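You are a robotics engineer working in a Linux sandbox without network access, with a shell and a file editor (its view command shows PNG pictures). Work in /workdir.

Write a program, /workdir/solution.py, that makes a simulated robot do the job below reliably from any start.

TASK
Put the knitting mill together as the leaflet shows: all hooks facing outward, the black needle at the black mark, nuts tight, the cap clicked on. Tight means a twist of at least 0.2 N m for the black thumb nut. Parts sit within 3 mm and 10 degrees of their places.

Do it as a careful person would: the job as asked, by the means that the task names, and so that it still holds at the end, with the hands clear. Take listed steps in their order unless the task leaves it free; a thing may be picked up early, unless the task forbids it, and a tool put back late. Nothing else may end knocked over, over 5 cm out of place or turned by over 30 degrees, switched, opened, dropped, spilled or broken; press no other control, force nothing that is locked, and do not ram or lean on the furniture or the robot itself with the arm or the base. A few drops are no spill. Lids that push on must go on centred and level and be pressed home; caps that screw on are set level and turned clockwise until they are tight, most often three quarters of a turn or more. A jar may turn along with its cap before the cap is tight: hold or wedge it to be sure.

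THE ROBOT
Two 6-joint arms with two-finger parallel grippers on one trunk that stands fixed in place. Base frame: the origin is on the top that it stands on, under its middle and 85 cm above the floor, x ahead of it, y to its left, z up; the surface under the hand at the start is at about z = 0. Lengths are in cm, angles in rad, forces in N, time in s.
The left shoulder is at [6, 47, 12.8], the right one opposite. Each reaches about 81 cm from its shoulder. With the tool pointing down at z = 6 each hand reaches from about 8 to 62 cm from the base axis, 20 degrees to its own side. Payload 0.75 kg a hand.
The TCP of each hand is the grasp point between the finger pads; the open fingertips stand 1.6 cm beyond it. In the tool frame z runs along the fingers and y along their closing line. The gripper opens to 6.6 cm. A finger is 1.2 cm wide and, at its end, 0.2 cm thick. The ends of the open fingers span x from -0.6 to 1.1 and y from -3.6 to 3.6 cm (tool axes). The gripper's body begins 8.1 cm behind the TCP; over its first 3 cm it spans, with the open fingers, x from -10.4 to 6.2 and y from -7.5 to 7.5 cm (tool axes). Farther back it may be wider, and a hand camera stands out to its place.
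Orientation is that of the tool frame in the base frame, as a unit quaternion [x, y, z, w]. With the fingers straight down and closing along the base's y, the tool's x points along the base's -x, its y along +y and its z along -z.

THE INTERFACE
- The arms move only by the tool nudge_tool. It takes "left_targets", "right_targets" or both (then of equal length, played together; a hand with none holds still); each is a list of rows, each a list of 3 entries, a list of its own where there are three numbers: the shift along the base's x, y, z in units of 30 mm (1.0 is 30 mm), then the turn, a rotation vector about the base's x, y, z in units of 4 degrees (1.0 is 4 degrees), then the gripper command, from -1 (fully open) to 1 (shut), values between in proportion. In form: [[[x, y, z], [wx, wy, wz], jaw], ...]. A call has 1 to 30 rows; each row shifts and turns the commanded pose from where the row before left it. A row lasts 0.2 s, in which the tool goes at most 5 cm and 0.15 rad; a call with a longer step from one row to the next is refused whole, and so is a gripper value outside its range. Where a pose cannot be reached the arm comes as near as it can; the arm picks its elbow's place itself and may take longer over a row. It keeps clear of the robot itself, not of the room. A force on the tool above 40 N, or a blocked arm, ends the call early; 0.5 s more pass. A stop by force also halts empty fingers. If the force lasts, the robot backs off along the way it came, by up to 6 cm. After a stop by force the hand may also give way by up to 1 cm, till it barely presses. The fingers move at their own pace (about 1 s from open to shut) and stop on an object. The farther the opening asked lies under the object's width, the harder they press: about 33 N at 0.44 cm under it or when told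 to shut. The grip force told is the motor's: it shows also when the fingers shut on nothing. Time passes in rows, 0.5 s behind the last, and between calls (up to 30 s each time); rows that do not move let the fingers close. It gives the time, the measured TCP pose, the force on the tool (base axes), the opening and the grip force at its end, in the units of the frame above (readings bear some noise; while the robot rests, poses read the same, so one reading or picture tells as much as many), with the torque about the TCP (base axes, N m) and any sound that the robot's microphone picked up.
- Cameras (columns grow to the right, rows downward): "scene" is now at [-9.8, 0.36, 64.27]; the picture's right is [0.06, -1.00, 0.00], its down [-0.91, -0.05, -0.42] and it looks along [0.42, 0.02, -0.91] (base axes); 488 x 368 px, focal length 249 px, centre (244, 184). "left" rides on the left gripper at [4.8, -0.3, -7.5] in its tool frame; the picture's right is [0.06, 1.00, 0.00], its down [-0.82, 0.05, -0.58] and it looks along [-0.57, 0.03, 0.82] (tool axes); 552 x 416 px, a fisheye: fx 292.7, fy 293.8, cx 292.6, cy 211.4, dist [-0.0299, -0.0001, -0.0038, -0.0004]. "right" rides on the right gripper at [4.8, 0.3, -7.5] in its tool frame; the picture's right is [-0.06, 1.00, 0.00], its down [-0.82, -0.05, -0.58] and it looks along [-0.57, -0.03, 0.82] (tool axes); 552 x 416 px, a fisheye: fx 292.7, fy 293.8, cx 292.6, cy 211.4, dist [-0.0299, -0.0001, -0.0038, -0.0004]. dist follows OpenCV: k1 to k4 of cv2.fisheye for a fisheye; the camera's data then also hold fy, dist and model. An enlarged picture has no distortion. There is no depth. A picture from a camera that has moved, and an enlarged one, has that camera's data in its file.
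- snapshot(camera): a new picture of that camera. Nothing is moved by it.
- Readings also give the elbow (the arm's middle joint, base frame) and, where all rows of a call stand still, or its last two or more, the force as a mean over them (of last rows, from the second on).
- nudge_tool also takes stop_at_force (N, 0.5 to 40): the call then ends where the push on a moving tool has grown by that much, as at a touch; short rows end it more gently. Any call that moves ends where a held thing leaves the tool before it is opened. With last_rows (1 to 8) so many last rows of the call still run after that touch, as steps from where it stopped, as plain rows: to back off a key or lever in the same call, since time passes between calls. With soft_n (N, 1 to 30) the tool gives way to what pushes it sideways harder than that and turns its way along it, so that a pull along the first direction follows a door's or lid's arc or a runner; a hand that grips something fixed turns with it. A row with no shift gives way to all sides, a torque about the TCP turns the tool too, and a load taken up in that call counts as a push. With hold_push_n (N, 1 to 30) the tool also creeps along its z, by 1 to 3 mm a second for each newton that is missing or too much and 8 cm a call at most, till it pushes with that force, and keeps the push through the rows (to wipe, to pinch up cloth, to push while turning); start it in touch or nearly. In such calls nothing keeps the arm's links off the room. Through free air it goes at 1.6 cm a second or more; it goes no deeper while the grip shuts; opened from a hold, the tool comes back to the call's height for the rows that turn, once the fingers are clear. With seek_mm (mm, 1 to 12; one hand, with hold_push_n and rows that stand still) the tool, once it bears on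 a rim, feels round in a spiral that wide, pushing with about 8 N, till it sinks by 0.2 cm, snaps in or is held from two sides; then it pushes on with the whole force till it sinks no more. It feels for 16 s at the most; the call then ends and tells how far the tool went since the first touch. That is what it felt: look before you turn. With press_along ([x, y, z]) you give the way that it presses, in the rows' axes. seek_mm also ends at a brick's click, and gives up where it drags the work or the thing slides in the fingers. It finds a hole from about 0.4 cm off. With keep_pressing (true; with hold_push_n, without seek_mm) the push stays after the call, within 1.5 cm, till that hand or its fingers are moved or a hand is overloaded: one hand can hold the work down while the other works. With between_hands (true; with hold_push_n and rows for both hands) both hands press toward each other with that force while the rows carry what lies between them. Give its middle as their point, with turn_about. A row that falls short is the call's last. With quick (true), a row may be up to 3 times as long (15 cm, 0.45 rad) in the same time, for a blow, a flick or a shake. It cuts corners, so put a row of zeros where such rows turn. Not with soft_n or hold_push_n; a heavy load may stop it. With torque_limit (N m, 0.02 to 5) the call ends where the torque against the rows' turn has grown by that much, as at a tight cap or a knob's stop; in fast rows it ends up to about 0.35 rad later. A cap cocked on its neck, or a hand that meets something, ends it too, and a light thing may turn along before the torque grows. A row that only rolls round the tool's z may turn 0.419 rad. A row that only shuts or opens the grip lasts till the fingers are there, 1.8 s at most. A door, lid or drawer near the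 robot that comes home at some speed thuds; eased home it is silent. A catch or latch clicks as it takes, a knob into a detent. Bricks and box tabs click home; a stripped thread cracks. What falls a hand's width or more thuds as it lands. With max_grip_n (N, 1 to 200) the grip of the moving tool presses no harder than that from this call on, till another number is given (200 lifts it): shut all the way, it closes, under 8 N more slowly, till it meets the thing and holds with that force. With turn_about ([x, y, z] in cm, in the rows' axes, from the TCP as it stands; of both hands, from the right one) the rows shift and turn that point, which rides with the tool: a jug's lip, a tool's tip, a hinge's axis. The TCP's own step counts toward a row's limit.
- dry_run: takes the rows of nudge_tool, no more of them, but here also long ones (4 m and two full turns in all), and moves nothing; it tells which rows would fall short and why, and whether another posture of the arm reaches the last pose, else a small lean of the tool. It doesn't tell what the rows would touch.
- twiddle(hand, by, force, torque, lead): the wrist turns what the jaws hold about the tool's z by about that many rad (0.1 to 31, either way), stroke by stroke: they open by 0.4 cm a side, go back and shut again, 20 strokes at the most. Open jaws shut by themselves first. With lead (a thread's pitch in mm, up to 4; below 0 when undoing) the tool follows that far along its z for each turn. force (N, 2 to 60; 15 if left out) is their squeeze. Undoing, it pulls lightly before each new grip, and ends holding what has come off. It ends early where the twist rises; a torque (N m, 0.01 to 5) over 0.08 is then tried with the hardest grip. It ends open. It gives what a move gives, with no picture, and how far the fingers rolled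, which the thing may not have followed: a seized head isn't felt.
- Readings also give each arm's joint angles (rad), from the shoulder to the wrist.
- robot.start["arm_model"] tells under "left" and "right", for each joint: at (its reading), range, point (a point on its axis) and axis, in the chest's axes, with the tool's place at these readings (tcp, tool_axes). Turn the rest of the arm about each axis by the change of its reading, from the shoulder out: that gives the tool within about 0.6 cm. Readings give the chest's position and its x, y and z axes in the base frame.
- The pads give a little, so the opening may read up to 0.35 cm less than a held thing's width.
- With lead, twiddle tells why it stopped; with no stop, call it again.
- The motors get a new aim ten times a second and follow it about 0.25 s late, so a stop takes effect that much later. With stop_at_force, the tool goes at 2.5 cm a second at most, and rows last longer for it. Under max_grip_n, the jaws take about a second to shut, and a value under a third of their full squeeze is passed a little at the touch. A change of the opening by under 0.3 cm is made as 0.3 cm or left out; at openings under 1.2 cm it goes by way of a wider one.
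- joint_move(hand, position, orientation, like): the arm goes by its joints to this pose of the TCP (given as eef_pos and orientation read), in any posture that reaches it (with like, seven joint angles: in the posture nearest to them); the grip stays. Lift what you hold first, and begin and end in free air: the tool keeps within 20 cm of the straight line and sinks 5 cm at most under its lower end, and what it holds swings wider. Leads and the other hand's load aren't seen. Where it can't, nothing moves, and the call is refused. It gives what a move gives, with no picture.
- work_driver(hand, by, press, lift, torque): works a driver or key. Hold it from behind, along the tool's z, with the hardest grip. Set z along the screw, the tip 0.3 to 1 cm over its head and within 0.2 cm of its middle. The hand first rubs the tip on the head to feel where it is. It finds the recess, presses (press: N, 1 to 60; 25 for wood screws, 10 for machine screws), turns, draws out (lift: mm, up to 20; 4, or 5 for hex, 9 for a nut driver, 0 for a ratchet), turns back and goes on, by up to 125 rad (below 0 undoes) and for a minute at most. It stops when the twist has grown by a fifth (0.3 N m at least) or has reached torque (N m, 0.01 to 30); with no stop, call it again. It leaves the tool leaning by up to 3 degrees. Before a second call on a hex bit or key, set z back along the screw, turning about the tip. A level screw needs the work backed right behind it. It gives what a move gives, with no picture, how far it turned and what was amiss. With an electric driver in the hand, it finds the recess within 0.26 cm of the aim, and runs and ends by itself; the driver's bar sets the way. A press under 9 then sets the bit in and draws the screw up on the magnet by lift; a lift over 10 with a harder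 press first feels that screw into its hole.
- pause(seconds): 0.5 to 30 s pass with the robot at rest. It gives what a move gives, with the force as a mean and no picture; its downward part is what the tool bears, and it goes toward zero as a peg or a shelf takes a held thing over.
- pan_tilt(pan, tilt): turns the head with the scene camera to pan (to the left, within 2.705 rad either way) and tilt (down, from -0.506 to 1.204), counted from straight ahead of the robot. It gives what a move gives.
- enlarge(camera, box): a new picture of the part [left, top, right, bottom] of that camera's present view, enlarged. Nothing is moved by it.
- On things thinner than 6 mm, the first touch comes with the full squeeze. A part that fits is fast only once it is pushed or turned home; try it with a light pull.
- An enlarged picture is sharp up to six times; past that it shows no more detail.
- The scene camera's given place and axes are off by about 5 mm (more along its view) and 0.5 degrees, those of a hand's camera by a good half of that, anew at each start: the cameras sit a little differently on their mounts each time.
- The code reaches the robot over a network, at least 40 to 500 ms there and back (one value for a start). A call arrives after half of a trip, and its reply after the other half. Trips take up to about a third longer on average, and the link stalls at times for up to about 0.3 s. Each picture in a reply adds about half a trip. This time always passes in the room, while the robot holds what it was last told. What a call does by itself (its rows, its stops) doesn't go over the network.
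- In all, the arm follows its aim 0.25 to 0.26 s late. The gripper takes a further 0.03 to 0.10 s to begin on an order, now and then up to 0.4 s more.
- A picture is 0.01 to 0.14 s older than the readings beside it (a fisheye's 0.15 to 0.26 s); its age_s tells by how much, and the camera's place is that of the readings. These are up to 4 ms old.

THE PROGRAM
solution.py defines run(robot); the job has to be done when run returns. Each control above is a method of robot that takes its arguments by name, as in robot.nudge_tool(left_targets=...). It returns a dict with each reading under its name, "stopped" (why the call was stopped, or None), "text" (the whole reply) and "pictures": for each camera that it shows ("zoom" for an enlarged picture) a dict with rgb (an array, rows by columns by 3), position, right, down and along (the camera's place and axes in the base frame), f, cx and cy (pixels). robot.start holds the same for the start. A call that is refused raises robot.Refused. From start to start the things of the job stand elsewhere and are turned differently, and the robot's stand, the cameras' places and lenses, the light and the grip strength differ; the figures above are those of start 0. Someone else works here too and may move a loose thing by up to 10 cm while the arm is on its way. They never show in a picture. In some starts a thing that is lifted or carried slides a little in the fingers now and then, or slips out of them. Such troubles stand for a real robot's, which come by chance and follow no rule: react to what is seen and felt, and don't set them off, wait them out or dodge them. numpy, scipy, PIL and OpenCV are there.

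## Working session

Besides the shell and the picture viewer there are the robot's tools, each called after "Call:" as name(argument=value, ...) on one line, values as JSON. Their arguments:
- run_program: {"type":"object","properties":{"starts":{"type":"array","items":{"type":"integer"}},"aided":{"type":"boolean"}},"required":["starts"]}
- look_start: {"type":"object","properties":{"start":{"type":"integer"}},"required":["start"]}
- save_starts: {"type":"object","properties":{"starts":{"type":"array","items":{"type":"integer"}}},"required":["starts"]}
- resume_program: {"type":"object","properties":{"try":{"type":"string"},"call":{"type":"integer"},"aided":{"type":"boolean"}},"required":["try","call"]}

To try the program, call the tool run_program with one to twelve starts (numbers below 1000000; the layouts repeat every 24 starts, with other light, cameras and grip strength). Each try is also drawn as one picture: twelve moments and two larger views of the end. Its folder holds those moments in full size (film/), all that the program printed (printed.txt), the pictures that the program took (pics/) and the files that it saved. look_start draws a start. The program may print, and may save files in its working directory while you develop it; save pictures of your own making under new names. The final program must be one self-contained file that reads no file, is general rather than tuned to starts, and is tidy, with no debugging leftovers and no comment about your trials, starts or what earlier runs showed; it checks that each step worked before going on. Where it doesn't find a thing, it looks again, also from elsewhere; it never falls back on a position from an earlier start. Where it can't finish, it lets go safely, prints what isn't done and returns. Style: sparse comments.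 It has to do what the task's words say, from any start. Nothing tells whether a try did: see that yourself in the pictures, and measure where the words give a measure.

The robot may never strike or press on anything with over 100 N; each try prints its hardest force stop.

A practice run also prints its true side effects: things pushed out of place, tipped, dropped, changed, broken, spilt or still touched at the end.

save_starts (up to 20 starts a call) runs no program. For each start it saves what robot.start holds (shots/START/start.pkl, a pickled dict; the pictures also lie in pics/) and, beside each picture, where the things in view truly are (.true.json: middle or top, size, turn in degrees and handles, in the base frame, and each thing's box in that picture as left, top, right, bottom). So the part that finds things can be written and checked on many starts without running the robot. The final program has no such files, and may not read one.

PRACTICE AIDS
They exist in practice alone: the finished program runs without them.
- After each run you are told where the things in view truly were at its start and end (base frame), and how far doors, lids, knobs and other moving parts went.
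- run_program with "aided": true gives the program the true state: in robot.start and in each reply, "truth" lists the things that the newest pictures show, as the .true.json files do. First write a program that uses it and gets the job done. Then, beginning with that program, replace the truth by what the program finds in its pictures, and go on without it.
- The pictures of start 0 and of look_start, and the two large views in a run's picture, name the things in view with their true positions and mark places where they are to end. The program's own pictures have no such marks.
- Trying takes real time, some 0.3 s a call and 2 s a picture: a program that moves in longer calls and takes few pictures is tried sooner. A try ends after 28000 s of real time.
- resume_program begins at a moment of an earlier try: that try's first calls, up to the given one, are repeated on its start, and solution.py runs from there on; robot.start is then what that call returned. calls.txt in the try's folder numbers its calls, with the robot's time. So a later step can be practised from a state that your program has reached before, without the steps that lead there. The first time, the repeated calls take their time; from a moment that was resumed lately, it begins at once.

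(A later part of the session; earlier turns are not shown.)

```bash
cd /workdir && cat src/c_kit.py src/d_arm.py
```

```text
# ---------------------------------------------------------------- the kit's shapes

def prism(outline, low, high):
    return np.array([[x, y, z] for z in (low, high) for x, y in outline])


def box(x, y, z):
    return np.array([[a, b, c] for a in x for b in y for c in z], float)


def disc(radius, low, high, sides=32, at=(0, 0)):
    return prism(radius * radial(np.arange(sides) * 2 * np.pi / sides)[:, :2] + at, low, high)


def rounded(x, y, radius):
    a = np.linspace(0, np.pi / 2, 6)
    return [(cx + sx * radius * (np.cos(t) - 1), cy + sy * radius * (np.sin(t) - 1))
            for cx, sx in zip(x, (-1, 1)) for cy, sy in zip(y, (-1, 1)) for t in a]


def hole(corners, colour="hole", traced=True, step=0.15):
    return Solid(corners, colour, step=step, traced=traced)


@functools.lru_cache(64)
def fingers(width):
    wedge = np.r_[box((-0.12, 0.88), (-0.02, 0.15), [1.5]), box((-1.9, 1.9), (0.49, 2.33), [-3.5])]
    root = np.r_[box((-1.9, 2.0), (0.49, 3.6), [-3.5]), box((-2.9, 3.7), (0.8, 4.0), [-6.3])]
    return [Solid((corners + Y * width / 2) * [1, side, 1], "black", step=step, traced=corners is wedge)
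            for corners, step in ((wedge, 0.12), (root, 9)) for side in (-1, 1)]


OPEN = 6.6
PALM = [Solid(box((-10.4, 6.2), (-7.5, 7.5), (-13, -8.1)), "black", step=9, traced=False),
        Solid(box((2.5, 7.0), (-2.5, 2.5), (-8.1, -7.0)), "black", step=9, traced=False)]


def station(radius, degrees, z):
    return pose(radius * radial(degrees * DEG) + z * Z, rot(Z * degrees * DEG))


BOARD, DECK, TOP = 0.9, 2.25, 7.1
SLOTS = [station(4.8, 30 * k, TOP) for k in range(12)]
MARKED = 6
MARK = box((-5.6, -5.4), (-0.15, 0.15), [TOP])
STUDS = [station(9.8, -60, 6.1), station(9.8, 120, 6.1)]
SHAFT = station(9.28, 230, 7.6)
SOCKET = station(8.8, 35, 4.5)
FRAME = pose([1.75, 9.93, 2.9])
MILL = [
    Solid(disc(5.78, DECK, TOP, 48), "white", step=0.2, holes=[
        hole(disc(3.7, DECK, TOP, 48), "white"),
        *(hole(put(T, box((-0.45, 0.45), (-0.35, 0.35), (-3, 0))), traced=k != MARKED, step=0.1)
          for k, T in enumerate(SLOTS))]),
    Solid(prism(rounded((-8.71, 8.71), (-12.13, 12.13), 1.96), 1.0, DECK), "pink", step=0.2),
    Solid(put(SOCKET, disc(1.18, -2.3, 0)), "pink", [hole(put(SOCKET, box((-0.55, 0.55), (-0.55, 0.55), (-2, 0))))]),
    *(Solid(put(T, disc(0.28, -3.8, -0.1, 8)), "steel", traced=False) for T in (*STUDS, SHAFT)),
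    *(Solid(box(x, (-0.35, 0.35), (TOP - 0.5, TOP + 0.02)), "black", traced=False) for x in ((-5.85, -5.3), (-4.3, -3.68))),
]
DRUM_TOP = np.concatenate([disc(radius, TOP, TOP, 48)[:48] for radius in (3.7, 4.2, 4.7, 5.2)])
STUD_END = [Solid(np.r_[disc(0.3, -0.9, -0.08, 24), disc(0.22, -0.08, 0, 24)], "steel", step=0.04)]
SHAFT_END = [Solid(np.r_[disc(0.4, -1, -0.15, 24), disc(0.25, -0.15, 0, 24)], "steel", step=0.04)]
FRAME_BARS = [Solid(box((-1.35, 1.35), (-1.95, 1.95), (-0.65, 0)), "pink", step=0.1,
                    holes=[hole(box((-1.1, 1.1), (-1.7, 1.7), (-0.65, 0)), step=0.1)])]
SOCKET_TOP = [Solid(disc(1.18, -1, 0), "pink", [hole(box((-0.55, 0.55), (-0.55, 0.55), (-2, 0)), step=0.04)])]


def needle(colour):
    profiles = ([(-0.4, 0.3), (0.4, 0.3), (0.4, 5), (0, 5.6), (-0.4, 5.6)],
                [(-0.4, 5.6), (0, 5.6), (0, 6.62), (-0.4, 6.62)],
                [(-0.4, 6.62), (0.9, 6.62), (0.6, 7.1), (-0.1, 7.1)],
                [(0.55, 6.62), (0.9, 6.62), (0.9, 5.93), (0.7, 5.93)])
    pieces = [prism(p, -0.3, 0.3)[:, [0, 2, 1]] for p in profiles]
    pieces[0] = np.r_[pieces[0], box((-0.25, 0.25), (-0.15, 0.15), [0])]
    return [Solid(corners, colour, step=0.06) for corners in pieces]


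def ring(colour, outer, height):
    return Solid(disc(outer, 0, height, 48), colour, [hole(disc(5.9, 0, height, 48), colour)])


LUG = [(6.5, -1.27), (10.27, -1.27), (11.1, -0.54), (11.1, 0.54), (10.27, 1.27), (6.5, 1.27)]
GEAR_RING = [ring("yellow", 6.88, 1.4)]
CLAMP_RING = [ring("teal", 6.9, 1)] + [
    Solid(prism(LUG, 0, 1) * [s, 1, 1], "teal", [hole(disc(0.39, 0, 1, 16, (9.8 * s, 0)), step=0.06)]) for s in (-1, 1)]
NUT = [Solid(disc(1.34, 0.45, 1.5, 12), "black", [hole(disc(0.34, 0.5, 1.5, 16), step=0.05)], step=0.06),
       Solid(disc(0.6, 0, 0.45, 8), "black", traced=False)]
BLUE_NEEDLE, BLACK_NEEDLE = needle("blue"), needle("black")
RACK_HOLES = np.arange(-9, 9.1, 3.6)
RACK = [Solid(box((-1.3, 1.3), (-10.4, 10.4), (0, 2)), "wood", step=0.1,
              holes=[hole(box((-0.45, 0.45), (y - 0.35, y + 0.35), (0.1, 2)), step=0.1) for y in RACK_HOLES])]
BLOCK = [Solid(box((-1.3, 1.3), (-1.3, 1.3), (0, 2)), "wood", step=0.1)]
WHEEL = [Solid(np.r_[disc(2.7, 3.47, 4.37), disc(2.62, 4.37, 4.45)], "white",
               [hole(disc(0.46, 3.47, 4.45, 16), step=0.06)], step=0.1),
         Solid(disc(2.15, 0, 1.3), "white", step=0.1), Solid(disc(0.9, 1.3, 3.47, 12), "white", traced=False),
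         Solid(np.r_[disc(0.55, 4.45, 6.37, 16, (2.1, 0)), disc(0.38, 6.37, 6.57, 16, (2.1, 0))], "pink", step=0.08)]
CAP = [Solid(np.r_[disc(0.85, 0, 1.2, 24), disc(0.5, 1.2, 1.5, 24)], "red", step=0.05)]
COUNTER = [Solid(box((-1.6, 1.6), (-1, 1), (0, 2.2)), "orange", step=0.08),
           Solid(box((-1.15, 1.15), (-0.6, 0.6), (2.1, 2.21)), "label", traced=False)]
GUIDE = [Solid(corners, "green", step=0.07) for corners in (
    np.r_[box((-0.5, 0.5), (-0.5, 0.5), (0.3, 8.5)), box((-0.35, 0.35), (-0.35, 0.35), [0])],
    box((0.5, 2.07), (-0.45, 0.45), (7.7, 8.5)), disc(0.63, 7.7, 8.5, 24, (2.07, 0)))]


class Grasp:
    """The hand's pose in a part's frame: the pads meet at centre, and the fingertips go deep beyond it."""

    def __init__(self, centre, width, yaw, deep, pitch=0, spare=1.4, pad=0.38, cost=0.0):
        self.centre, self.width, self.opening = np.array(centre, float), width, min(OPEN, width + spare)
        self.T = hand_pose(centre, yaw, pitch) @ pose([-pad, 0, deep - 1.5])
        self.cost = cost + 0.5 * (1.4 - spare)


class Part:
    """A kind of loose part: its looks, the turn after which it is the same, how it may lie and be held."""

    def __init__(self, name, shape, colours, period, grasps, lying=()):
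        self.name, self.shape, self.colours, self.period, self.grasps = name, shape, colours.split(), period, grasps
        self.corners = np.concatenate([s.corners for s in shape])
        self.middle = (self.corners.min(0) + self.corners.max(0)) / 2
        self.radius = np.linalg.norm(self.corners - self.middle, axis=1).max()
        self.turns = [spin(a * DEG) for a in range(0, 360, period or 20)]
        rolls = [pose(R=rot(w * 90 * DEG)) for w in (0 * Z, *lying)]
        self.rests = [raised(T, BOARD - put(T, self.corners)[:, 2].min()) for T in rolls]


def side_grasps(heights, width, thickness):
    """Grasps across a lying bar, leaning so that it can be stood up afterwards."""
    return [Grasp((0, 0, z), width, yaw, (thickness / 2 - 0.08 - 0.5 * np.sin(lean * DEG)) / np.cos(lean * DEG),
                  side * (90 - lean), spare, cost=0.1 * i + 0.02 * abs(lean - 40))
            for i, z in enumerate(heights) for yaw in (90, -90) for side in (1, -1)
            for lean in (0, 20, 30, 40, 50) for spare in (1.4, 0.8)]


NEEDLE_GRASPS = [Grasp((0.08, 0, 5.9), 0.6, 180, 0.6), Grasp((-0.1, 0, 5.9), 0.6, 0, 0.6, cost=1.5),
                 *side_grasps((4.4,), 0.8, 0.7)]
YELLOW = Part("yellow gear ring", GEAR_RING, "yellow", 0, [Grasp((6.45, 0, 1.05), 1.05, yaw, 0.3) for yaw in (90, -90)])
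TEAL = Part("teal clamp ring", CLAMP_RING, "teal", 180,
            [Grasp((8, 0, 0.55), 2.54, 180, 0.35), Grasp((8.2, 0, 0.55), 2.54, 0, 0.35, cost=1.5)])
THUMB_NUT = Part("black thumb nut", NUT, "black", 30,
                 [Grasp((0, 0, 1.0), 2.65, 15, 0.55, spare=spare, pad=0) for spare in (1.4, 0.8)])
BLACK = Part("black needle", BLACK_NEEDLE, "black", 360, NEEDLE_GRASPS, (X, -X))
BLUE = Part("blue needle", BLUE_NEEDLE, "blue", 360, NEEDLE_GRASPS, (X, -X))
CRANK = Part("white crank wheel", WHEEL, "white pink", 360,
             [Grasp((0, 0, 3.92), 5.4, yaw, 0.4, pad=0.3, cost=0.3 * (1 - np.cos(yaw * DEG)) * (abs(yaw) > 120))
              for yaw in range(-180, 180, 15)])
RED = Part("red cap", CAP, "red", 0, [Grasp((0, 0, 0.7), 1.7, 0, 0.4, spare=spare, pad=0.3) for spare in (1.4, 0.8)])
ORANGE = Part("orange row counter", COUNTER, "orange", 180,
              [Grasp((0, 0, 1.55), width, yaw, 0.45, pitch, cost=0.02 * abs(pitch) + 0.1 * width)
               for yaw, width in ((0, 2.0), (90, 3.2)) for pitch in range(-45, 46, 15)])
GREEN = Part("green yarn guide", GUIDE, "green", 360,
             [Grasp((0, 0, 7.4), 1.0, yaw, 0.6, pitch, cost=0.02 * abs(pitch) + 0.5 * (yaw == 180))
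              for yaw, pitch in ((0, 0), (0, 15), (0, -12), (180, 15), (180, 30))]
             + side_grasps((4.8, 5.6, 4.0), 1.0, 1.0), (X, -X))


class Seat:
    """Where a part ends, in the mill's frame.

    The part first touches at entry above that and is let go at release. The hand's
    camera sees the landmark, a (shape, pose) pair, with the part held at lookout above the entry.
    """

    def __init__(self, part, T, entry, release=0.0, landmark=None, lookout=1.3, cost=0.0):
        self.part, self.T, self.entry, self.release, self.cost = part, T, entry, release, cost
        self.landmark, self.lookout = landmark, lookout


SEATS = [
    Seat(YELLOW, pose([0, 0, DECK]), TOP - DECK, TOP - DECK - 0.6),
    Seat(TEAL, station(0, 120, 3.9), TOP - 3.9),
    *(Seat(THUMB_NUT, at_height(T, 4.9), 1.15, 0.55, (STUD_END, T), 4.2) for T in STUDS),
    *(Seat(BLUE if k else BLACK, at_height(SLOTS[(MARKED + k) % 12], 4.6), 2.5, lookout=3.3) for k in range(12)),
    Seat(CRANK, pose(at_height(SHAFT, DECK)[:3, 3], rot(-Z * 90 * DEG)), 7.6 - DECK),
    Seat(RED, at_height(SHAFT, 6.7), 0.9, 0.3, (SHAFT_END, SHAFT), 3.2),
    Seat(ORANGE, at_height(FRAME, DECK) @ spin(90 * DEG), 2.9 - DECK, 0.0, (FRAME_BARS, FRAME), 3.5),
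    Seat(GREEN, at_height(SOCKET, 2.5) @ spin(np.pi), 2.0, 0.0, (SOCKET_TOP, SOCKET), 3.5),
]


# ---------------------------------------------------------------- the arms

FRICTION = np.array([2.5, 14, 4, 3, 3.5, 3]) * 1e-3  # rad by which a moving joint trails its command
GIVE = np.array([1, 4, 1, 0, 0, 0]) * 1e-3  # rad by which it trails for each N m
USUAL_LOAD = np.array([0, 5, 3, 0, 0, 0])


class Arm:
    """One arm, moved in true poses.

    It learns two things as it works: how far the joints, the shoulder and the
    camera truly lie from their readings, and how far the joints trail their commands.
    """

    def __init__(self, robot, side, sounds):
        self.robot, self.side, self.sounds = robot, side, sounds
        start = robot.start
        model = start["arm_model"][side]
        chest = np.subtract(start[side + "_eef_pos"], model["tcp"])
        self.joints = [i for i, axis in enumerate(model["axis"]) if any(axis)]
        self.axes = unit(np.array(model["axis"])[self.joints])
        self.points = np.array(model["point"])[self.joints] + chest
        self.zero = np.array(model["at"])[self.joints]
        self.limits = np.array(model["range"])[self.joints] + [0.04, -0.04]
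        self.limits[[2, 4], 0] = 0.42, 0.25  # clear of the stretched elbow and the straight wrist
        self.tip = pose(model["tcp"] + chest, Rotation.from_matrix(np.transpose(model["tool_axes"])).as_matrix())
        self.sign, self.spin = np.sign(self.points[0, 1]), np.sign(self.axes[5] @ self.tip[:3, 2])
        self.note(start)
        self.whole, self.gain = View(start["pictures"][side]), np.ones(3)
        self.lens = inv(self.tip) @ self.whole.T
        self.jaw = OPEN
        # joint offsets, give under load, shoulder's place, camera's shift and turn
        self.errors = np.zeros(21)
        self.error_prior = np.diag(np.r_[np.full(6, 3 * DEG), np.array([1, 1, 2, 8, 4, 1]) * 1e-3,
                                         0.8, 0.8, 0.25, np.full(3, 0.3), np.full(3, 0.4 * DEG)] ** -2.0)
        self.sightings = []
        # command's offset, sag under load, friction, friction under load, local rest
        self.lag = np.r_[np.zeros(12), FRICTION, np.zeros(12)]
        self.lag_cov = np.diag(np.r_[np.zeros(6), np.array([0, 1.5, 3, 6, 6, 0]) * 1e-3, FRICTION / 2,
                                     np.array([0, 1.5, 1.5, 0, 0, 0]) * 1e-3, np.full(6, 3e-3)] ** 2)
        self.anchor()

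    def note(self, reply):
        """Takes the joint angles that agree best with all of the rounded readings."""
        self.reply, self.width = reply, reply[self.side + "_grip_width"]
        self.sounds += re.findall("snap|pop", str(reply.get("heard")))
        told = pose(reply[self.side + "_eef_pos"], Rotation.from_quat(reply[self.side + "_orientation"]).as_matrix())
        q = (np.array(reply[self.side + "_joint angles"])[self.joints] / DEG).round(1) * DEG
        T, J, _ = self.chain(q)
        info = spread(0.015, 0.05)
        self.q = q + np.linalg.solve(J.T @ info @ J + np.eye(6) / (0.03 * DEG) ** 2, J.T @ info @ gap(T, told))
        self.read = self.chain(self.q)[0]

    def anchor(self, doubt=1.0):
        """Starts the record of the command anew, after a call that has moved it on its own."""
        self.command, self.aim = self.read, self.q
        self.lag[:6] = self.lag_cov[:6] = self.lag_cov[:, :6] = 0
        self.lag_cov[:6, :6] = np.linalg.inv(spread(0.6 * doubt, 0.7 * doubt))
        LAGLOG.append((self.side, "anchor", self.q, self.reply["text"][-300:]))  #D

    def chain(self, q):
        """The tool's pose, its Jacobian and a rough gravity torque at each joint."""
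        T, axes, points = np.eye(4), [], []
        for axis, point, angle in zip(self.axes, self.points, q - self.zero):
            axes.append(T[:3, :3] @ axis)
            points.append(put(T, point))
            R = rot(axis * angle)
            T = T @ pose(point - R @ point, R)
        T, axes, points = T @ self.tip, np.array(axes), np.array(points)
        mass = np.array([0, 0, 0.7, 0.6, 0.3, 0.8])
        lever = np.array([mass[j:] @ (points[j:] - points[j]) for j in range(6)])
        load = (np.cross(lever, -0.1 * Z) * axes).sum(1)
        return T, np.r_[np.cross(axes, T[:3, 3] - points).T, axes.T], load

    def solve(self, T, q):
        for _ in range(40):
            now, J, _ = self.chain(q)
            step = np.linalg.lstsq(J, gap(now, T), rcond=None)[0]
            q = q + step / max(1, abs(step).max() / 0.4)
            if abs(step).max() < 1e-4:
                return q
        return None

    def bent(self, q):
        return q + self.errors[:6] + self.errors[6:12] * (self.chain(q)[2] - USUAL_LOAD)

    def true(self, q=None):
        return moved(self.chain(self.bent(self.q if q is None else q))[0], self.errors[12:15])

    def mount(self):
        return moved(self.lens, self.errors[15:])

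    def angles(self, T, near=None):
        """The readings at which the tool truly is at T, or None if that is out of reach."""
        if near is None:
            across = T[:2, 3] - self.points[0, :2]
            waist = heading(across) * self.axes[0, 2]
            near = np.array([waist, 0, 1.5, 0, 1.6, 0])
            turned = self.chain(near)[0]
            near[5] = heading(turned[:3, :3].T @ T[:3, 0]) * (self.chain(near)[1][3:, 5] @ turned[:3, 2])
        goal = self.solve(moved(T, -self.errors[12:15]), near)
        if goal is None:
            return None
        q = 2 * goal - self.bent(goal)
        q = wrap(q + goal - self.bent(q))
        return q if (q > self.limits[:, 0]).all() and (q < self.limits[:, 1]).all() else None

    def reaches(self, *poses):
        return all(self.angles(T) is not None for T in poses)

    def aloft(self, T, z):
        """The pose at that height, leaning outward as far as the wrist needs it to."""
        T = at_height(T, z)
        axis = unit(np.cross(T[:3, 3] - self.points[0], Z))
        for lean in range(0, 50, 5):
            leaning = moved(T, np.r_[0, 0, 0, axis * lean * DEG])
            if self.reaches(leaning):
                return leaning
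        return None

    def meets_robot(self, *targets):
        poses = [self.chain(q)[0] for q in self.path(targets, 3)]
        poses = [self.command] + [poses[i] for i in np.linspace(0, len(poses) - 1, 16).round().astype(int)[1:]]
        rows = [self.row(gap(a, b)) for a, b in zip(poses, poses[1:])]
        return "fall short" in self.robot.dry_run(**{self.side + "_targets": rows})["text"]

    def trail(self, q, way):
        T, J, load = self.chain(q)
        offset = np.linalg.inv(J)
        return np.c_[offset[:, :3], offset[:, 3:] @ T[:3, :3], np.diag(load), np.diag(way),
                     np.diag(way * (abs(load) - 5)), np.eye(6)]

    def path(self, targets, speed):
        qs, T0 = [self.q], self.true()
        for T1 in targets:
            q0, q1 = qs[-1], self.angles(T1)
            if q1 is None:
                raise Trouble(f"the {self.side} hand cannot reach {T1[:3, 3].round(1)}")
            turn = abs(q1 - q0)
            count = int(max(norm(gap(T0, T1)[:3]) / speed, (turn[5] + turn[0]) / 0.1 if turn[5] > 0.3 else 0,
                            norm(gap(T0, T1)[3:]) / 0.1, turn[:5].max() / 0.13)) + 1
            for s in np.arange(1, count + 1) / count:
                blend = q0 + s * (q1 - q0)
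                T = pose(T0[:3, 3] + s * (T1[:3, 3] - T0[:3, 3]), self.true(blend)[:3, :3])
                q = self.angles(T, blend)
                qs.append(blend if q is None else q)
            T0 = T1
        return qs

    def row(self, d=np.zeros(6)):
        return [(d[:3] / 3).tolist(), (d[3:] / (4 * DEG)).tolist(), float(np.clip(1 - 2 * self.jaw / OPEN, -1, 1))]

    def send(self, rows, **options):
        for i in range(0, len(rows), 30):
            try:
                self.note(self.robot.nudge_tool(**{self.side + "_targets": rows[i:i + 30]}, **options))
            except self.robot.Refused as refusal:
                self.anchor()
                raise Trouble(f"a move was refused: {refusal}") from refusal
            self.reply.get("heard") and say("   HEARD", self.reply["heard"])  #D
            if self.reply["stopped"] or "as far as" in self.reply["text"]:
                self.anchor(0.3 if "now the measured" in self.reply["text"] else 1)
                return False
        return True

    def go(self, *targets, speed=3.0, free=True, still=1, push=0.0):
        """Moves along straight lines, pushing down with push N; tells whether the call ran through."""
        qs = self.path(targets, speed)
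        centre = self.trail(self.q, np.zeros(6)) @ self.lag
        band = self.trail(self.q, np.ones(6)) @ self.lag - centre
        way = np.clip((self.aim - self.q - centre) / np.maximum(band, 1e-3), -1, 1)
        rows, edge, driven = [], self.q, np.zeros(6, bool)
        for q in qs[1:]:
            going = abs(q - edge) > 5e-4
            way, edge, driven = np.where(going, np.sign(q - edge), way), np.where(going, q, edge), driven | going
            self.aim = q + self.trail(q, way) @ self.lag - GIVE * self.chain(q)[1][2] * push / 100
            T = self.chain(self.aim)[0]
            d = gap(self.command, T)
            parts = int(max(norm(d[:3]) / 4.9, norm(d[3:]) / 0.148)) + 1
            rows += [self.row(d / parts)] * parts
            self.command = T
        before = self.q
        LAGLOG.append((self.side, self.q, qs, self.aim, way, driven, free))  #D
        if not self.send(rows + [self.row()] * still):
            return False
        LAGLOG[-1] += (self.q,)  #D
        if free:
            self.learn_lag(self.trail(self.q, way)[driven], (self.aim - self.q)[driven], norm(self.q[:5] - before[:5]))
        return True

    def fly(self, *targets):
        if not self.go(*targets, still=3):
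            raise Trouble(f"the {self.side} arm was stopped on its way: {self.reply['stopped']}")

    def learn_lag(self, H, seen, travel):
        self.lag_cov[24:, 24:] += np.eye(6) * (0.5e-3 ** 2 + 4e-3 ** 2 * min(travel, 1))
        gain = self.lag_cov @ H.T @ np.linalg.inv(H @ self.lag_cov @ H.T + np.eye(len(H)) * 1.6e-3 ** 2)
        self.lag = self.lag + gain @ (seen - H @ self.lag)
        self.lag_cov = self.lag_cov - gain @ H @ self.lag_cov

    def sink(self, T, start, within, points=((0, 0, 1.2),), tries=5):
        """Comes down to T from start above it, correcting until the tool's points are in line."""
        for height in [start] + [0.0] * tries:
            sunk = min(0.0, self.true()[2, 3] - 0.05 - T[2, 3] - height)
            if not self.go(raised(T, height + max(sunk, -0.2 - height)), speed=1.0, still=2):
                raise Trouble(f"the {self.side} hand met something on its way down")
            miss = put(self.true(), points) - put(T, points)
            say("    sink", height, (miss * 10).round(1).tolist(), rel(T, self.true())[3:])  #D
            if height == 0 and np.linalg.norm(miss[:, :2], axis=1).max() < within and abs(miss[:, 2].mean()) < 0.25:
                return True
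        return False

    def ease(self):
        """Takes the command back to where friction alone holds the arm."""
        self.aim = self.q + self.trail(self.q, np.zeros(6)) @ self.lag
        T = self.chain(self.aim)[0]
        d, self.command = gap(self.command, T), T
        self.send([self.row(d / 2)] * 2)

    def roll(self, angle, step=0.4, still=0, **options):
        """Turns the last joint alone, clockwise as seen from the wrist; tells whether the call ran through."""
        count = int(abs(angle) / step) + 1
        axis = self.command[:3, :3] @ rot(-self.lag[3:6]) @ Z
        d = np.r_[0, 0, 0, axis * angle / count]
        self.command = moved(self.command, d * count)
        self.aim = self.aim + np.eye(6)[5] * angle * self.spin
        return self.send([self.row(d)] * count + [self.row()] * still, **options)

    def grip(self, width, force=None):
        self.jaw = width
        self.send([self.row()], **({} if force is None else {"max_grip_n": force}))
        return self.width

    def rest(self, seconds=0.5):
        self.note(self.robot.pause(seconds=seconds))

    def find_lens(self):
        self.rest(1)
        self.lens = inv(self.read) @ View(self.robot.snapshot(camera=self.side)["pictures"][self.side]).T

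    def look(self, around=None, zoom=4.0):
        """A picture from the hand's camera, enlarged about some points if they leave room for that."""
        self.whole.T = self.true() @ self.mount()
        box = None if around is None else self.whole.box(around, zoom)
        if box is None or box[2] - box[0] > 0.75 * self.whole.size[0]:
            view = View(self.robot.snapshot(camera=self.side)["pictures"][self.side], self.gain)
            self.read = view.T @ inv(self.lens)
        else:
            view = View(self.robot.enlarge(camera=self.side, box=box)["pictures"]["zoom"], self.gain)
            self.read = moved(self.read, view.T[:3, 3] - (self.read @ self.lens)[:3, 3])
        self.q = self.solve(self.read, self.q)
        view.q, view.crop, view.fingers = self.q, inv(self.read @ self.lens) @ view.T, fingers(self.width)
        return self.place(view)

    def place(self, view):
        view.tool = self.true(view.q)
        view.T = view.tool @ self.mount() @ view.crop
        view.hands = [(view.fingers, view.tool)]
        return view

    def see_fingers(self, *views):
        """Learns from the fingers' outline where the camera sits on the hand."""
        view = views[0]
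        for v in views:
            v.hands = []
        fit = Fit(views, view.fingers, view.tool, spread(0.4, 0.4), reaches=(24, 16, 9, 5, 3, 2))
        if fit.share > 0.35:
            turn = np.kron(np.eye(2), view.tool[:3, :3])
            cov = np.linalg.inv(turn.T @ fit.info @ turn + spread(5, 20)) + np.linalg.inv(spread(0.03, 0.2))
            self.sightings.append((None, view.crop @ inv(view.T) @ fit.T, np.linalg.inv(cov), np.eye(4)))
            self.refit()
        for v in views:
            self.place(v)
        return fit

    def calibrate(self, view, fit, mill):
        """Takes in where a picture showed the mill."""
        lever = np.eye(6)
        lever[:3, 3:] = np.cross(np.eye(3), fit.T[:3, 3] - view.T[:3, 3]).T
        cov = np.linalg.inv(fit.info + spread(5, 20)) + lever @ np.linalg.inv(spread(0.02, 0.06)) @ lever.T
        self.sightings.append((view.q, view.crop @ inv(view.T) @ fit.T, np.linalg.inv(cov), mill))
        self.refit()
        self.place(view)

    def refit(self):
        for _ in range(3):
            H, pull = self.error_prior.copy(), -self.error_prior @ self.errors
            for q, seen, info, place in self.sightings:
                tool, J = np.eye(4), np.zeros((6, 15))
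                if q is not None:
                    tool, joints = self.true(q), self.chain(self.bent(q))[1]
                eye = tool @ self.mount()
                there, R = eye @ seen, tool[:3, :3]
                if q is not None:
                    joints[:3] += np.cross(joints[3:].T, there[:3, 3] - tool[:3, 3]).T
                    J = np.c_[joints, joints * (self.chain(q)[2] - USUAL_LOAD), np.eye(6, 3)]
                J = np.c_[J, np.r_[R, 0 * R], np.r_[np.cross(R.T, there[:3, 3] - eye[:3, 3]).T, R]]
                miss = gap(there, place)
                info = info / (1 + miss @ info @ miss / 30)
                H, pull = H + J.T @ info @ J, pull + J.T @ info @ miss
            self.errors = self.errors + np.linalg.solve(H, pull)
```

```bash
cd /workdir && cat src/e_find.py src/f_bench.py
```

```text
# ---------------------------------------------------------------- finding things

def blobs(mask, least):
    labels, count = ndimage.label(mask)
    found = [np.argwhere(labels[s] == i + 1)[:, ::-1] + (s[1].start, s[0].start)
             for i, s in enumerate(ndimage.find_objects(labels))]
    return sorted((b for b in found if len(b) >= least), key=len, reverse=True)


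def circle(P):
    fit = np.linalg.lstsq(np.c_[2 * P[:, :2], np.ones(len(P))], (P[:, :2] ** 2).sum(1), rcond=None)[0]
    return fit[:2], float(np.sqrt(abs(fit[2] + fit[:2] @ fit[:2])))


def spot_drum(view, yaw):
    """The mill's pose from the slots in a view, turned by less than 15 degrees from yaw."""
    light = cv2.GaussianBlur(view.rgb.min(2), (0, 0), 0.7)
    top = SLOTS[0][2, 3]
    best = []
    for level in np.percentile(light, 98.5) * np.array([0.85, 0.75, 0.65]):
        white = (light > level) & (likeness("white", view.rgb) > 0.2)
        for ring in blobs(white, 400)[:5]:
            mask = np.zeros_like(white)
            mask[ring[:, 1], ring[:, 0]] = True
            spots = []
            for b in blobs(ndimage.binary_fill_holes(mask) & ~mask, 6):
                size = np.ptp(view.on_plane(b, top), axis=0).max()
                if 0.3 < size < 1.4 and light[b[:, 1], b[:, 0]].mean() < 0.8 * level:
                    spots.append(b.mean(0))
            while len(spots) > max(5, len(best)):
                P = view.on_plane(np.array(spots), top)
                middle, radius = circle(P)
                off = abs(np.linalg.norm(P[:, :2] - middle, axis=1) - radius)
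                if off.max() < 0.25 and 4 < radius < 5.7:
                    best = spots
                    break
                spots.pop(off.argmax())
    if not best:
        return None
    P = view.on_plane(np.array(best), top)
    middle = circle(P)[0]
    angles = np.arctan2(*(P[:, :2] - middle).T[::-1]) - yaw
    twist = np.angle(np.exp(12j * angles).sum()) / 12
    slots = np.array([SLOTS[k % 12][:3, 3] for k in np.round((angles - twist) / (30 * DEG)).astype(int)])
    guess = pose([*middle, 0], rot(Z * (yaw + twist)))
    prior = np.linalg.cholesky(spread(2, 5)).T * 0.3
    d = least_squares(lambda d: np.r_[(view.project(put(moved(guess, d), slots)) - best).ravel(), prior @ d],
                      np.zeros(6), loss="soft_l1", f_scale=0.3).x
    return moved(guess, d)


class Patch:
    """A square of a view, thinned out, on which poses of a part are tried."""

    def __init__(self, view, part, middle, others):
        half = 1.25 * part.radius * view.scale(middle)
        steps = np.linspace(-half, half, 64)
        uv = (view.project(middle) + np.stack(np.meshgrid(steps, steps), -1)).reshape(-1, 2)
        self.view, self.part, self.uv = view, part, uv[view.shows(uv, 0)]
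        self.eye, self.rays = view.T[:3, 3], view.rays(self.uv)
        self.behind, known = cast(view.hands + list(others), self.eye, self.rays)
        x, y = self.uv.round().astype(int).T
        self.open = {colour: np.where(known == "hole", "black", known) != colour for colour in part.colours}
        self.seen = {colour: view.mask(colour)[y, x] * self.open[colour] for colour in part.colours}

    def drawn(self, T):
        depth, colours = cast([(self.part.shape, T)], self.eye, self.rays)
        return {c: (colours == c) & (depth < self.behind) & self.open[c] for c in self.seen}

    def overlap(self, T):
        drawn = self.drawn(T)
        shared = sum(self.seen[c] @ drawn[c] for c in drawn)
        return shared / (sum(self.seen[c].sum() + drawn[c].sum() for c in drawn) - shared + 1)

    def cover(self, T):
        drawn = self.drawn(T)
        return sum(self.seen[c] @ drawn[c] for c in drawn) / (sum(d.sum() for d in drawn.values()) + 1)

    def centred(self, T, uv):
        drawn = self.drawn(T)[self.part.colours[0]]
        if not drawn.any():
            return T
        z = put(T, self.part.middle)[2]
        return moved(T, self.view.on_plane(uv, z) - self.view.on_plane(self.uv[drawn].mean(0), z))


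def candidates(view, part, others, least=0.2):
    """Rough poses, the likeliest first, from blobs of the part's colour and size within the work area."""
    found = []
    for blob in blobs(ndimage.binary_closing(view.mask(part.colours[0]) > 0.5, iterations=2), 5)[:40]:
        blob = blob[::len(blob) // 600 + 1]
        depth, known = cast(view.hands + others, view.T[:3, 3], view.rays(blob))
        under = np.maximum(view.T[2, 3] + view.rays(blob)[:, 2] * depth, BOARD)
        new = np.where(known == "hole", "black", known) != part.colours[0]
        if new.sum() < 4:
            continue
        blob, floor = blob[new], np.percentile(under[new], 30)
        P = view.on_plane(blob, floor + 1)
        (x, y), radius = cv2.minEnclosingCircle(P[:, :2].astype(np.float32))
        if not (0.3 < radius / part.radius < 1.7 and -8 < x < 55 and abs(y) < 55):
            continue
        patch, uv, tried = Patch(view, part, np.array([x, y, floor + 1]), others), blob.mean(0), []
        for rest in part.rests:
            for yaw in np.arange(0, max(part.period if rest[2, 2] > 0.9 else 360, 1), 12):
                T = spin(yaw * DEG) @ raised(rest, floor - BOARD)
                T = moved(T, view.on_plane(uv, put(T, part.middle)[2]) - put(T, part.middle))
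                T = patch.centred(patch.centred(T, uv), uv)
                tried.append((patch.overlap(T), T))
        tried.sort(key=lambda t: -t[0])
        found.append((tried[0][0], [T for _, T in tried[:3]]))
    return [poses for score, poses in sorted(found, key=lambda f: -f[0]) if score > least]


def best_fit(views, part, starts, prior, others, guess=None):
    """The fit, from any of the starts, that agrees best with the edges and colours; it gets a score."""
    middle = put(starts[0], part.middle)
    patch = Patch(views[0], part, middle, others)
    reach = np.clip(0.25 * views[0].scale(middle), 4, 12)
    fits = [Fit(views, part.shape, T if guess is None else guess, prior, others,
                (1.5 * reach, reach, 0.5 * reach + 1, 2.5, 2), T) for T in starts]
    for fit in fits:
        fit.score, fit.cover = 0.6 * patch.overlap(fit.T) + 0.4 * min(1, fit.share / 0.75), patch.cover(fit.T)
    return max(fits, key=lambda fit: fit.score)


GRID = np.arange(-55, 55, 0.25)


def from_above(view, z):
    """Points of a level plane and their colours."""
    ground = np.stack(np.meshgrid(GRID, GRID, [z], indexing="ij"), -1)[:, :, 0]
    return ground, view.sample(view.project(ground))


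def spot_board(view, mill):
    """The grey board that the mill stands on."""
    ground, rgb = from_above(view, BOARD)
    ground = ground[::2, ::2]
    grey = (rgb[..., 0] < 1.15 * rgb[..., 2])[::2, ::2] & (likeness("teal", rgb[::2, ::2]) < 0.5)
    eye = view.T[:3, 3]
    hidden = np.isfinite(cast([(MILL, mill)], eye, unit(ground.reshape(-1, 3) - eye))[0]).reshape(grey.shape)
    labels = ndimage.label(ndimage.binary_opening(grey & ~ndimage.binary_dilation(hidden), iterations=2))[0]
    near = labels[ndimage.binary_dilation(hidden, iterations=5)]
    P = put(inv(mill), ground[np.isin(labels, near[near > 0]) | (hidden & (near.max() == 0))])
    low, high = np.percentile(P, (0.2, 99.8), axis=0) + [[-0.6], [0.6]]
    return [Solid(box((low[0], high[0]), (low[1], high[1]), (0, BOARD)), "board", step=0.3, traced=False)]


def spot_holders(view, board, mill):
    """Rough poses of the wooden racks on the board, and of the wooden block with its dark hole."""
    ground, rgb = from_above(view, BOARD + 2)
    wood, light = likeness("wood", rgb), rgb.max(2)
    local = put(inv(mill), ground)
    free = (board[0].inset(local) > 1) & (MILL[1].inset(local) < -1)
    best, turn = np.zeros(wood.shape), np.zeros(wood.shape)
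    u, v = np.meshgrid(*[np.arange(-42, 43) * 0.25] * 2, indexing="ij")
    for angle in np.arange(-90, 90, 3) * DEG:
        across, along = u * np.cos(angle) + v * np.sin(angle), v * np.cos(angle) - u * np.sin(angle)
        kernels = ((abs(across - at) < half) & (abs(along) < 10.4) for at, half in ((0, 1.2), (-2.6, 0.6), (2.6, 0.6)))
        bar, left, right = (cv2.filter2D(wood, -1, k / k.sum()) for k in kernels)
        score = (bar - np.maximum(left, right)) * free
        turn[score > best] = angle
        best = np.maximum(best, score)
    racks = []
    while best.max() > 0.3 and len(racks) < 3:
        at = np.unravel_index(best.argmax(), best.shape)
        racks.append(pose(ground[at] - 2 * Z, rot(Z * turn[at])))
        free &= (abs(put(inv(racks[-1]), ground))[..., :2] > [4, 13]).any(-1)
        best *= free
    rim = np.pad(np.zeros((7, 7)), 1, constant_values=1 / 32)
    score = free * cv2.filter2D(wood, -1, rim) * (1 - cv2.blur(light, (3, 3)) / cv2.filter2D(light + 0.01, -1, rim))
    return racks, pose(ground.reshape(-1, 3)[score.argmax()] - 2 * Z, mill[:3, :3]) if score.max() > 0.2 else None


def read_rack(view, guess):
    """A rack's exact pose with the needles that stand in it."""

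    def shanks(T, heights):
        points = box((-0.2, 0.2), (-0.1, 0.1), heights)
        rgb = np.array([view.sample(view.project(put(T, points + Y * at))[None]).mean((0, 1))
                        for y in RACK_HOLES for at in (y, y - 1.8 * np.sign(y))])
        red, _, blue = (rgb[::2] / np.median(rgb[1::2], axis=0)).T
        return np.maximum(blue - red, 1 - red), blue

    def needles(T):
        away = spin(np.pi * (T[0, 0] > 0))
        return [(BLUE if blue > 0.75 else BLACK, T @ pose([0, y, 0]) @ away)
                for y, contrast, blue in zip(RACK_HOLES, *shanks(T, (3.8, 4.2, 4.6))) if contrast > 0.3]

    rack = max((guess @ pose([x, y, 0]) for x in (0, -0.3, 0.3) for y in np.arange(-1.8, 1.8, 0.1)),
               key=lambda T: shanks(T, (2.0, 2.3))[0].sum())
    shape = RACK + [Solid(put(inv(rack) @ T, box((-0.4, 0.4), (-0.3, 0.3), (2, 5))), part.colours[0], step=0.08)
                    for part, T in needles(rack)]
    fit = Fit([view], shape, rack, spread([0.5, 0.5, 0.03], [0.1, 0.1, 2]), reaches=(7, 4, 2.5, 2))
    return fit, needles(fit.T)


# ---------------------------------------------------------------- the bench

class Piece:
    """A part on the bench; its holder is a rack, the mill or an arm."""

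    def __init__(self, part, T, holder=None):
        self.part, self.T, self.holder = part, T, holder
        self.seat, self.home, self.turned = None, False, 0.0

    @property
    def middle(self):
        return put(self.T, self.part.middle)


class Bench:
    """The robot with what it knows of the things before it."""

    def __init__(self, robot):
        self.robot, self.sounds = robot, []
        self.arms = Arm(robot, "left", self.sounds), Arm(robot, "right", self.sounds)
        self.mill, self.head_error, self.wide, self.board = None, np.eye(4), None, None
        self.holders, self.pieces, self.parked, self.gain = [], [], set(), np.ones(3)

    def things(self, but=None, mill=True):
        return ([(MILL, self.mill)] * mill + self.holders
                + [(piece.part.shape, piece.T) for piece in self.pieces if piece is not but])

    def obstacles(self, but=None):
        edges = [put(T, s.edges[:, 0]) for shape, T in self.things(but) + [self.board] for s in shape]
        return np.concatenate(edges + [put(self.mill, DRUM_TOP)])

    def ground(self, P):
        (board,), T = self.board
        return np.where(MILL[1].inset(put(inv(self.mill), P)) > 0, DECK, BOARD * (board.inset(put(inv(T), P)) > 0))

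    def scene(self, around=None, zoom=3.0):
        if around is None:
            view = self.wide = View(self.robot.snapshot(camera="scene")["pictures"]["scene"], self.gain)
        else:
            view = View(self.robot.enlarge(camera="scene", box=self.wide.box(around, zoom))["pictures"]["zoom"], self.gain)
        view.T = self.head_error @ view.T
        keep(view, "scene")  #D
        return view

    def balance(self, view):
        """The gains that give the board its usual colour in a view."""
        P = np.array([(x, y, BOARD) for x in np.arange(-9, 8, 0.5) for y in np.arange(-22, 22, 0.5)])
        P = put(self.mill, P[MILL[1].inset(P) < -1.5])
        rgb = view.sample(view.project(P[view.clear(P, self.things())])[None])[0]
        rgb = rgb[(np.ptp(rgb, axis=1) < 0.25 * rgb.max(1)) & (rgb.max(1) < 0.97)]
        return GREY / np.median(rgb / rgb[:, 1:2], axis=0) if len(rgb) > 50 else np.ones(3)

    def park(self, *arms):
        for arm in arms:
            if arm not in self.parked:
                up = arm.aloft(arm.true(), max(arm.true()[2, 3], 19))
                arm.fly(*[up] * (up is not None), hand_pose([26, 32 * arm.sign, 26]))
                self.parked.add(arm)

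    def route(self, arm, start, end, load=None, but=None):
        """Poses that lead over everything between two poses, with load as points in the tool's frame."""
        P = self.obstacles(but)
        run = end[:2, 3] - start[:2, 3]
        share = np.clip((P[:, :2] - start[:2, 3]) @ run / (run @ run + 1e-6), 0, 1)
        aside = np.linalg.norm(P[:, :2] - start[:2, 3] - share[:, None] * run, axis=1)
        body = np.concatenate([s.corners for s in fingers(OPEN) + PALM] + [load] * (load is not None))
        top = P[aside < 15, 2].max(initial=BOARD) + 1.5
        ways = [arm.aloft(T, max(T[2, 3], top - (body @ T[2, :3]).min())) for T in (start, end)]
        if any(T is None for T in ways):
            raise Trouble(f"the {arm.side} hand cannot rise high enough")
        return ways + [end]

    def travel(self, arm, end, load=None, but=None):
        self.park(*(other for other in self.arms if other is not arm))
        self.parked.discard(arm)
        arm.fly(*self.route(arm, arm.true(), end, load, but))

    def bases(self):
        """Rough poses of the pink base in a new picture from the head."""
        wide = self.scene()
        for blob in blobs(ndimage.binary_closing(wide.mask("pink") > 0.5, iterations=2), 300)[:3]:
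            (x, y), sides, angle = cv2.minAreaRect(wide.on_plane(blob, DECK)[:, :2].astype(np.float32))
            if 14 < min(sides) < 22 and 20 < max(sides) < 30:
                yield pose([x, y, 0], rot(Z * (angle + 90 * (sides[0] > sides[1])) * DEG))

    def find_mill(self):
        for arm in self.arms:
            up = arm.aloft(arm.true(), min(arm.true()[2, 3] + 7, 39))
            arm.fly(up, arm.aloft(hand_pose([33, 30 * arm.sign, 0]), min(up[2, 3], 37)))
            self.park(arm)
        for pan, down in ((0, 1.15), (0, 0.95), (0.6, 1.1), (-0.6, 1.1)):
            self.robot.pan_tilt(pan=pan, tilt=down)
            for base in self.bases():
                view = self.scene(put(base, 4 * Z), 3.2)
                guess = spot_drum(view, heading(base[:3, 0]))
                if guess is None:
                    continue
                guess = min((guess, guess @ spin(np.pi)), key=lambda T: view.sample(view.project(put(T, MARK))[None]).mean())
                fit = Fit([view], MILL, guess, spread(1.5, 0.7), reaches=(6, 4, 2.5, 2))
                if fit.share > 0.3:
                    self.mill = level(fit.T)
                    self.head_error = self.mill @ inv(fit.T)
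                    self.wide.T = self.head_error @ self.wide.T
                    self.gain = self.balance(self.wide)
                    self.scene()
                    return
        raise Trouble("the mill's base is not to be seen")

    def track_mill(self):
        """Follows the mill, with all that sits on it, if it has shifted."""
        self.park(*self.arms)
        riders, back = [piece for piece in self.pieces if piece.holder is MILL], inv(self.mill)
        for base in [self.mill, *self.bases()]:
            base = base @ spin(np.pi * (base[:3, 0] @ self.mill[:3, 0] < 0))
            fit = Fit([self.scene(put(base, 4 * Z), 3.2)], MILL, base, spread([0.5, 0.5, 0.01], [0.02, 0.02, 2]),
                      [(piece.part.shape, base @ back @ piece.T) for piece in riders], (9, 6, 4, 2.5, 2))
            say("  track %.2f" % fit.share, rel(self.mill, fit.T))  #D
            if fit.share > 0.3:
                self.mill = level(fit.T)
                for piece in riders:
                    piece.T = self.mill @ back @ piece.T
                return
        raise Trouble("the mill's base is not to be seen")

    def review(self):
        """Forgets the pieces that the head's camera no longer shows on the mill."""
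        view = self.scene(put(self.mill, 5 * Z), 3.5)
        for piece in [piece for piece in self.pieces if piece.holder is MILL]:
            fit = best_fit([view], piece.part, [piece.T], spread(0.12, 1.5), self.things(piece))
            say("  review", piece.part.name, "%.2f %.2f" % (fit.cover, fit.score), wrel(piece.T, fit.T))  #D
            if fit.cover < (0.25 if "black" in piece.part.colours else 0.05):
                self.pieces.remove(piece)

    def missing(self, part):
        return sum(seat.part is part for seat in SEATS) - sum(piece.part is part for piece in self.pieces)

    def survey(self):
        """Notes the board, its holders and every loose part that the head's camera shows."""
        self.board = spot_board(self.wide, self.mill), self.mill
        racks, block = spot_holders(self.wide, self.board[0], self.mill)
        self.holders = [(BLOCK, block)] * (block is not None)
        self.pieces = [piece for piece in self.pieces if piece.holder is MILL]
        for guess in racks:
            fit, needles = read_rack(self.scene(put(guess, 3 * Z), 4), guess)
            say("  rack %.2f" % fit.share, fit.T[:2, 3], "".join(p.name[2] for p, _ in needles))  #D
            if fit.share > 0.12:
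                self.holders.append((RACK, fit.T))
                self.pieces += [Piece(part, T, RACK) for part, T in needles]
        for part in (YELLOW, TEAL, CRANK, RED, ORANGE, GREEN, THUMB_NUT, BLACK, BLUE):
            if self.missing(part) > 0:
                self.spot(self.wide, self.scene, part, self.missing(part))
        for p in self.pieces: p.holder is None and say(p.part.name, rel(self.mill @ pose([-24, 0, 0]), p.T))  #D

    def search(self, part):
        """Looks for a part more closely, and then from the hands."""
        self.park(*self.arms)
        for x, y in itertools.product((24, 4, 42), (0, 22, -22, 42, -42)):
            if self.spot(self.scene([x, y, BOARD], 3.5), self.scene, part, 1):
                return True
        for arm, (x, y, yaw) in itertools.product(self.arms, ((26, 20, -90), (18, 6, -45), (36, 6, -135), (12, 22, -90))):
            self.travel(arm, hand_pose([x, y * arm.sign, 19], yaw * arm.sign))
            if self.spot(arm.look(), arm.look, part, 1):
                return True
        return False

    def spot(self, view, enlarge, part, wanted):
        """Adds the pieces of a kind that a view shows, each checked in an enlargement."""
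        found = 0
        for rough in candidates(view, part, self.things(), 0.05)[:wanted + 4]:
            middle = put(rough[0], part.middle)
            close = enlarge(middle, np.clip(110 / part.radius / view.scale(middle), 1.4, 6))
            for starts in candidates(close, part, self.things())[:2]:
                fit = best_fit([close], part, starts, self.resting(part, starts[0]), self.things())
                say("  spot", part.name, "%.2f" % fit.score, put(fit.T, part.middle))  #D
                if fit.score > 0.62 and found < wanted:
                    self.pieces.append(Piece(part, self.set_down([close], part, fit.T, self.things()).T))
                    found += 1
            if found == wanted:
                break
        return found

    def resting(self, part, T, shift=1.0):
        return spread([shift, shift, 0.5], [3, 3, 10 if part.period or T[2, 2] < 0.9 else 0.1], pivot=T[:3, :3] @ part.middle)

    def set_down(self, views, part, T, others):
        """Fits a part again as one that lies flat, if it lies wholly on one level."""
        P = put(T, part.corners)
        levels = self.ground(P[P[:, 2] < P[:, 2].min() + 0.45 + 0.1 * part.radius])
        rest = max(part.rests, key=lambda rest: rest[2, :3] @ T[2, :3])
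        free = best_fit(views, part, [T], self.resting(part, T, 0.3), others)
        if abs(levels - np.median(levels)).mean() > 0.1 or rest[2, :3] @ T[2, :3] < np.cos(8 * DEG):
            return free
        flat = spin(heading(T[:3, 0]) - heading(rest[:3, 0])) @ raised(rest, np.median(levels) - BOARD)
        middle = views[0].on_plane(views[0].project(put(T, part.middle)), put(flat, part.middle)[2])
        flat = moved(flat, middle - put(flat, part.middle))
        prior = spread([0.5, 0.5, 0.05], [0.7, 0.7, 5 if part.period else 0.1], pivot=flat[:3, :3] @ part.middle)
        fit = best_fit(views, part, [flat], prior, others)
        return fit if fit.score > free.score - 0.07 else free

    def see_mill(self, arm, *views, rough=False, learn=True):
        """Sharpens the arm's calibration on the mill in its views; gives the mill's pose as they show it."""
        guess = spot_drum(views[0], heading(self.mill[:3, 0])) if rough else self.mill
        if guess is None:
            return None
        others = self.things(mill=False)
        fit = Fit(views, MILL, guess, spread(1, 3) if rough else spread(0.4, 1.5), others,
                  (4, 2.5, 2) if rough else (9, 6, 4, 2.5, 2))
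        say("   mill %.2f n %d" % (fit.share, fit.count), rel(self.mill, fit.T))  #D
        if fit.count < 80 or fit.share < 0.25:
            return None
        if not learn:
            return fit.T
        before = views[0].T
        arm.calibrate(views[0], fit, self.mill)
        for view in views:
            arm.place(view)
        return Fit(views, MILL, self.mill, spread(0.08, 0.15), others, (2.5, 2), views[0].T @ inv(before) @ fit.T).T

    def calibrate(self, arm):
        s, gains = arm.sign, []
        arm.find_lens()
        self.parked.discard(arm)
        stands = [((0, 7, 21), -90, 0), ((-2, 4, 18), 0, 0), ((3, 4, 17), -160, 0), ((0, 6, 15), -90, -10),
                  ((-4, 2, 14), 40, 10), ((-10, 22, 16), -60, 20), ((-12, 12, 16), -40, 15)]
        for (x, y, z), yaw, lean in stands:
            arm.fly(hand_pose(self.mill[:3, 3] + [x, s * y, z], s * yaw, lean))
            view = arm.look()
            if len(gains) < 2:
                arm.see_fingers(view)
            if self.see_mill(arm, view, rough=len(gains) < 3) is not None:
                gains.append(self.balance(view))
            keep(view, "calib", arm)  #D
        self.park(arm)
        if len(gains) < 4:
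            raise Trouble(f"the {arm.side} camera does not show the mill well enough")
        arm.gain = arm.gain * np.median(gains, axis=0)
        say("  gain", arm.gain, self.gain)  #D
```

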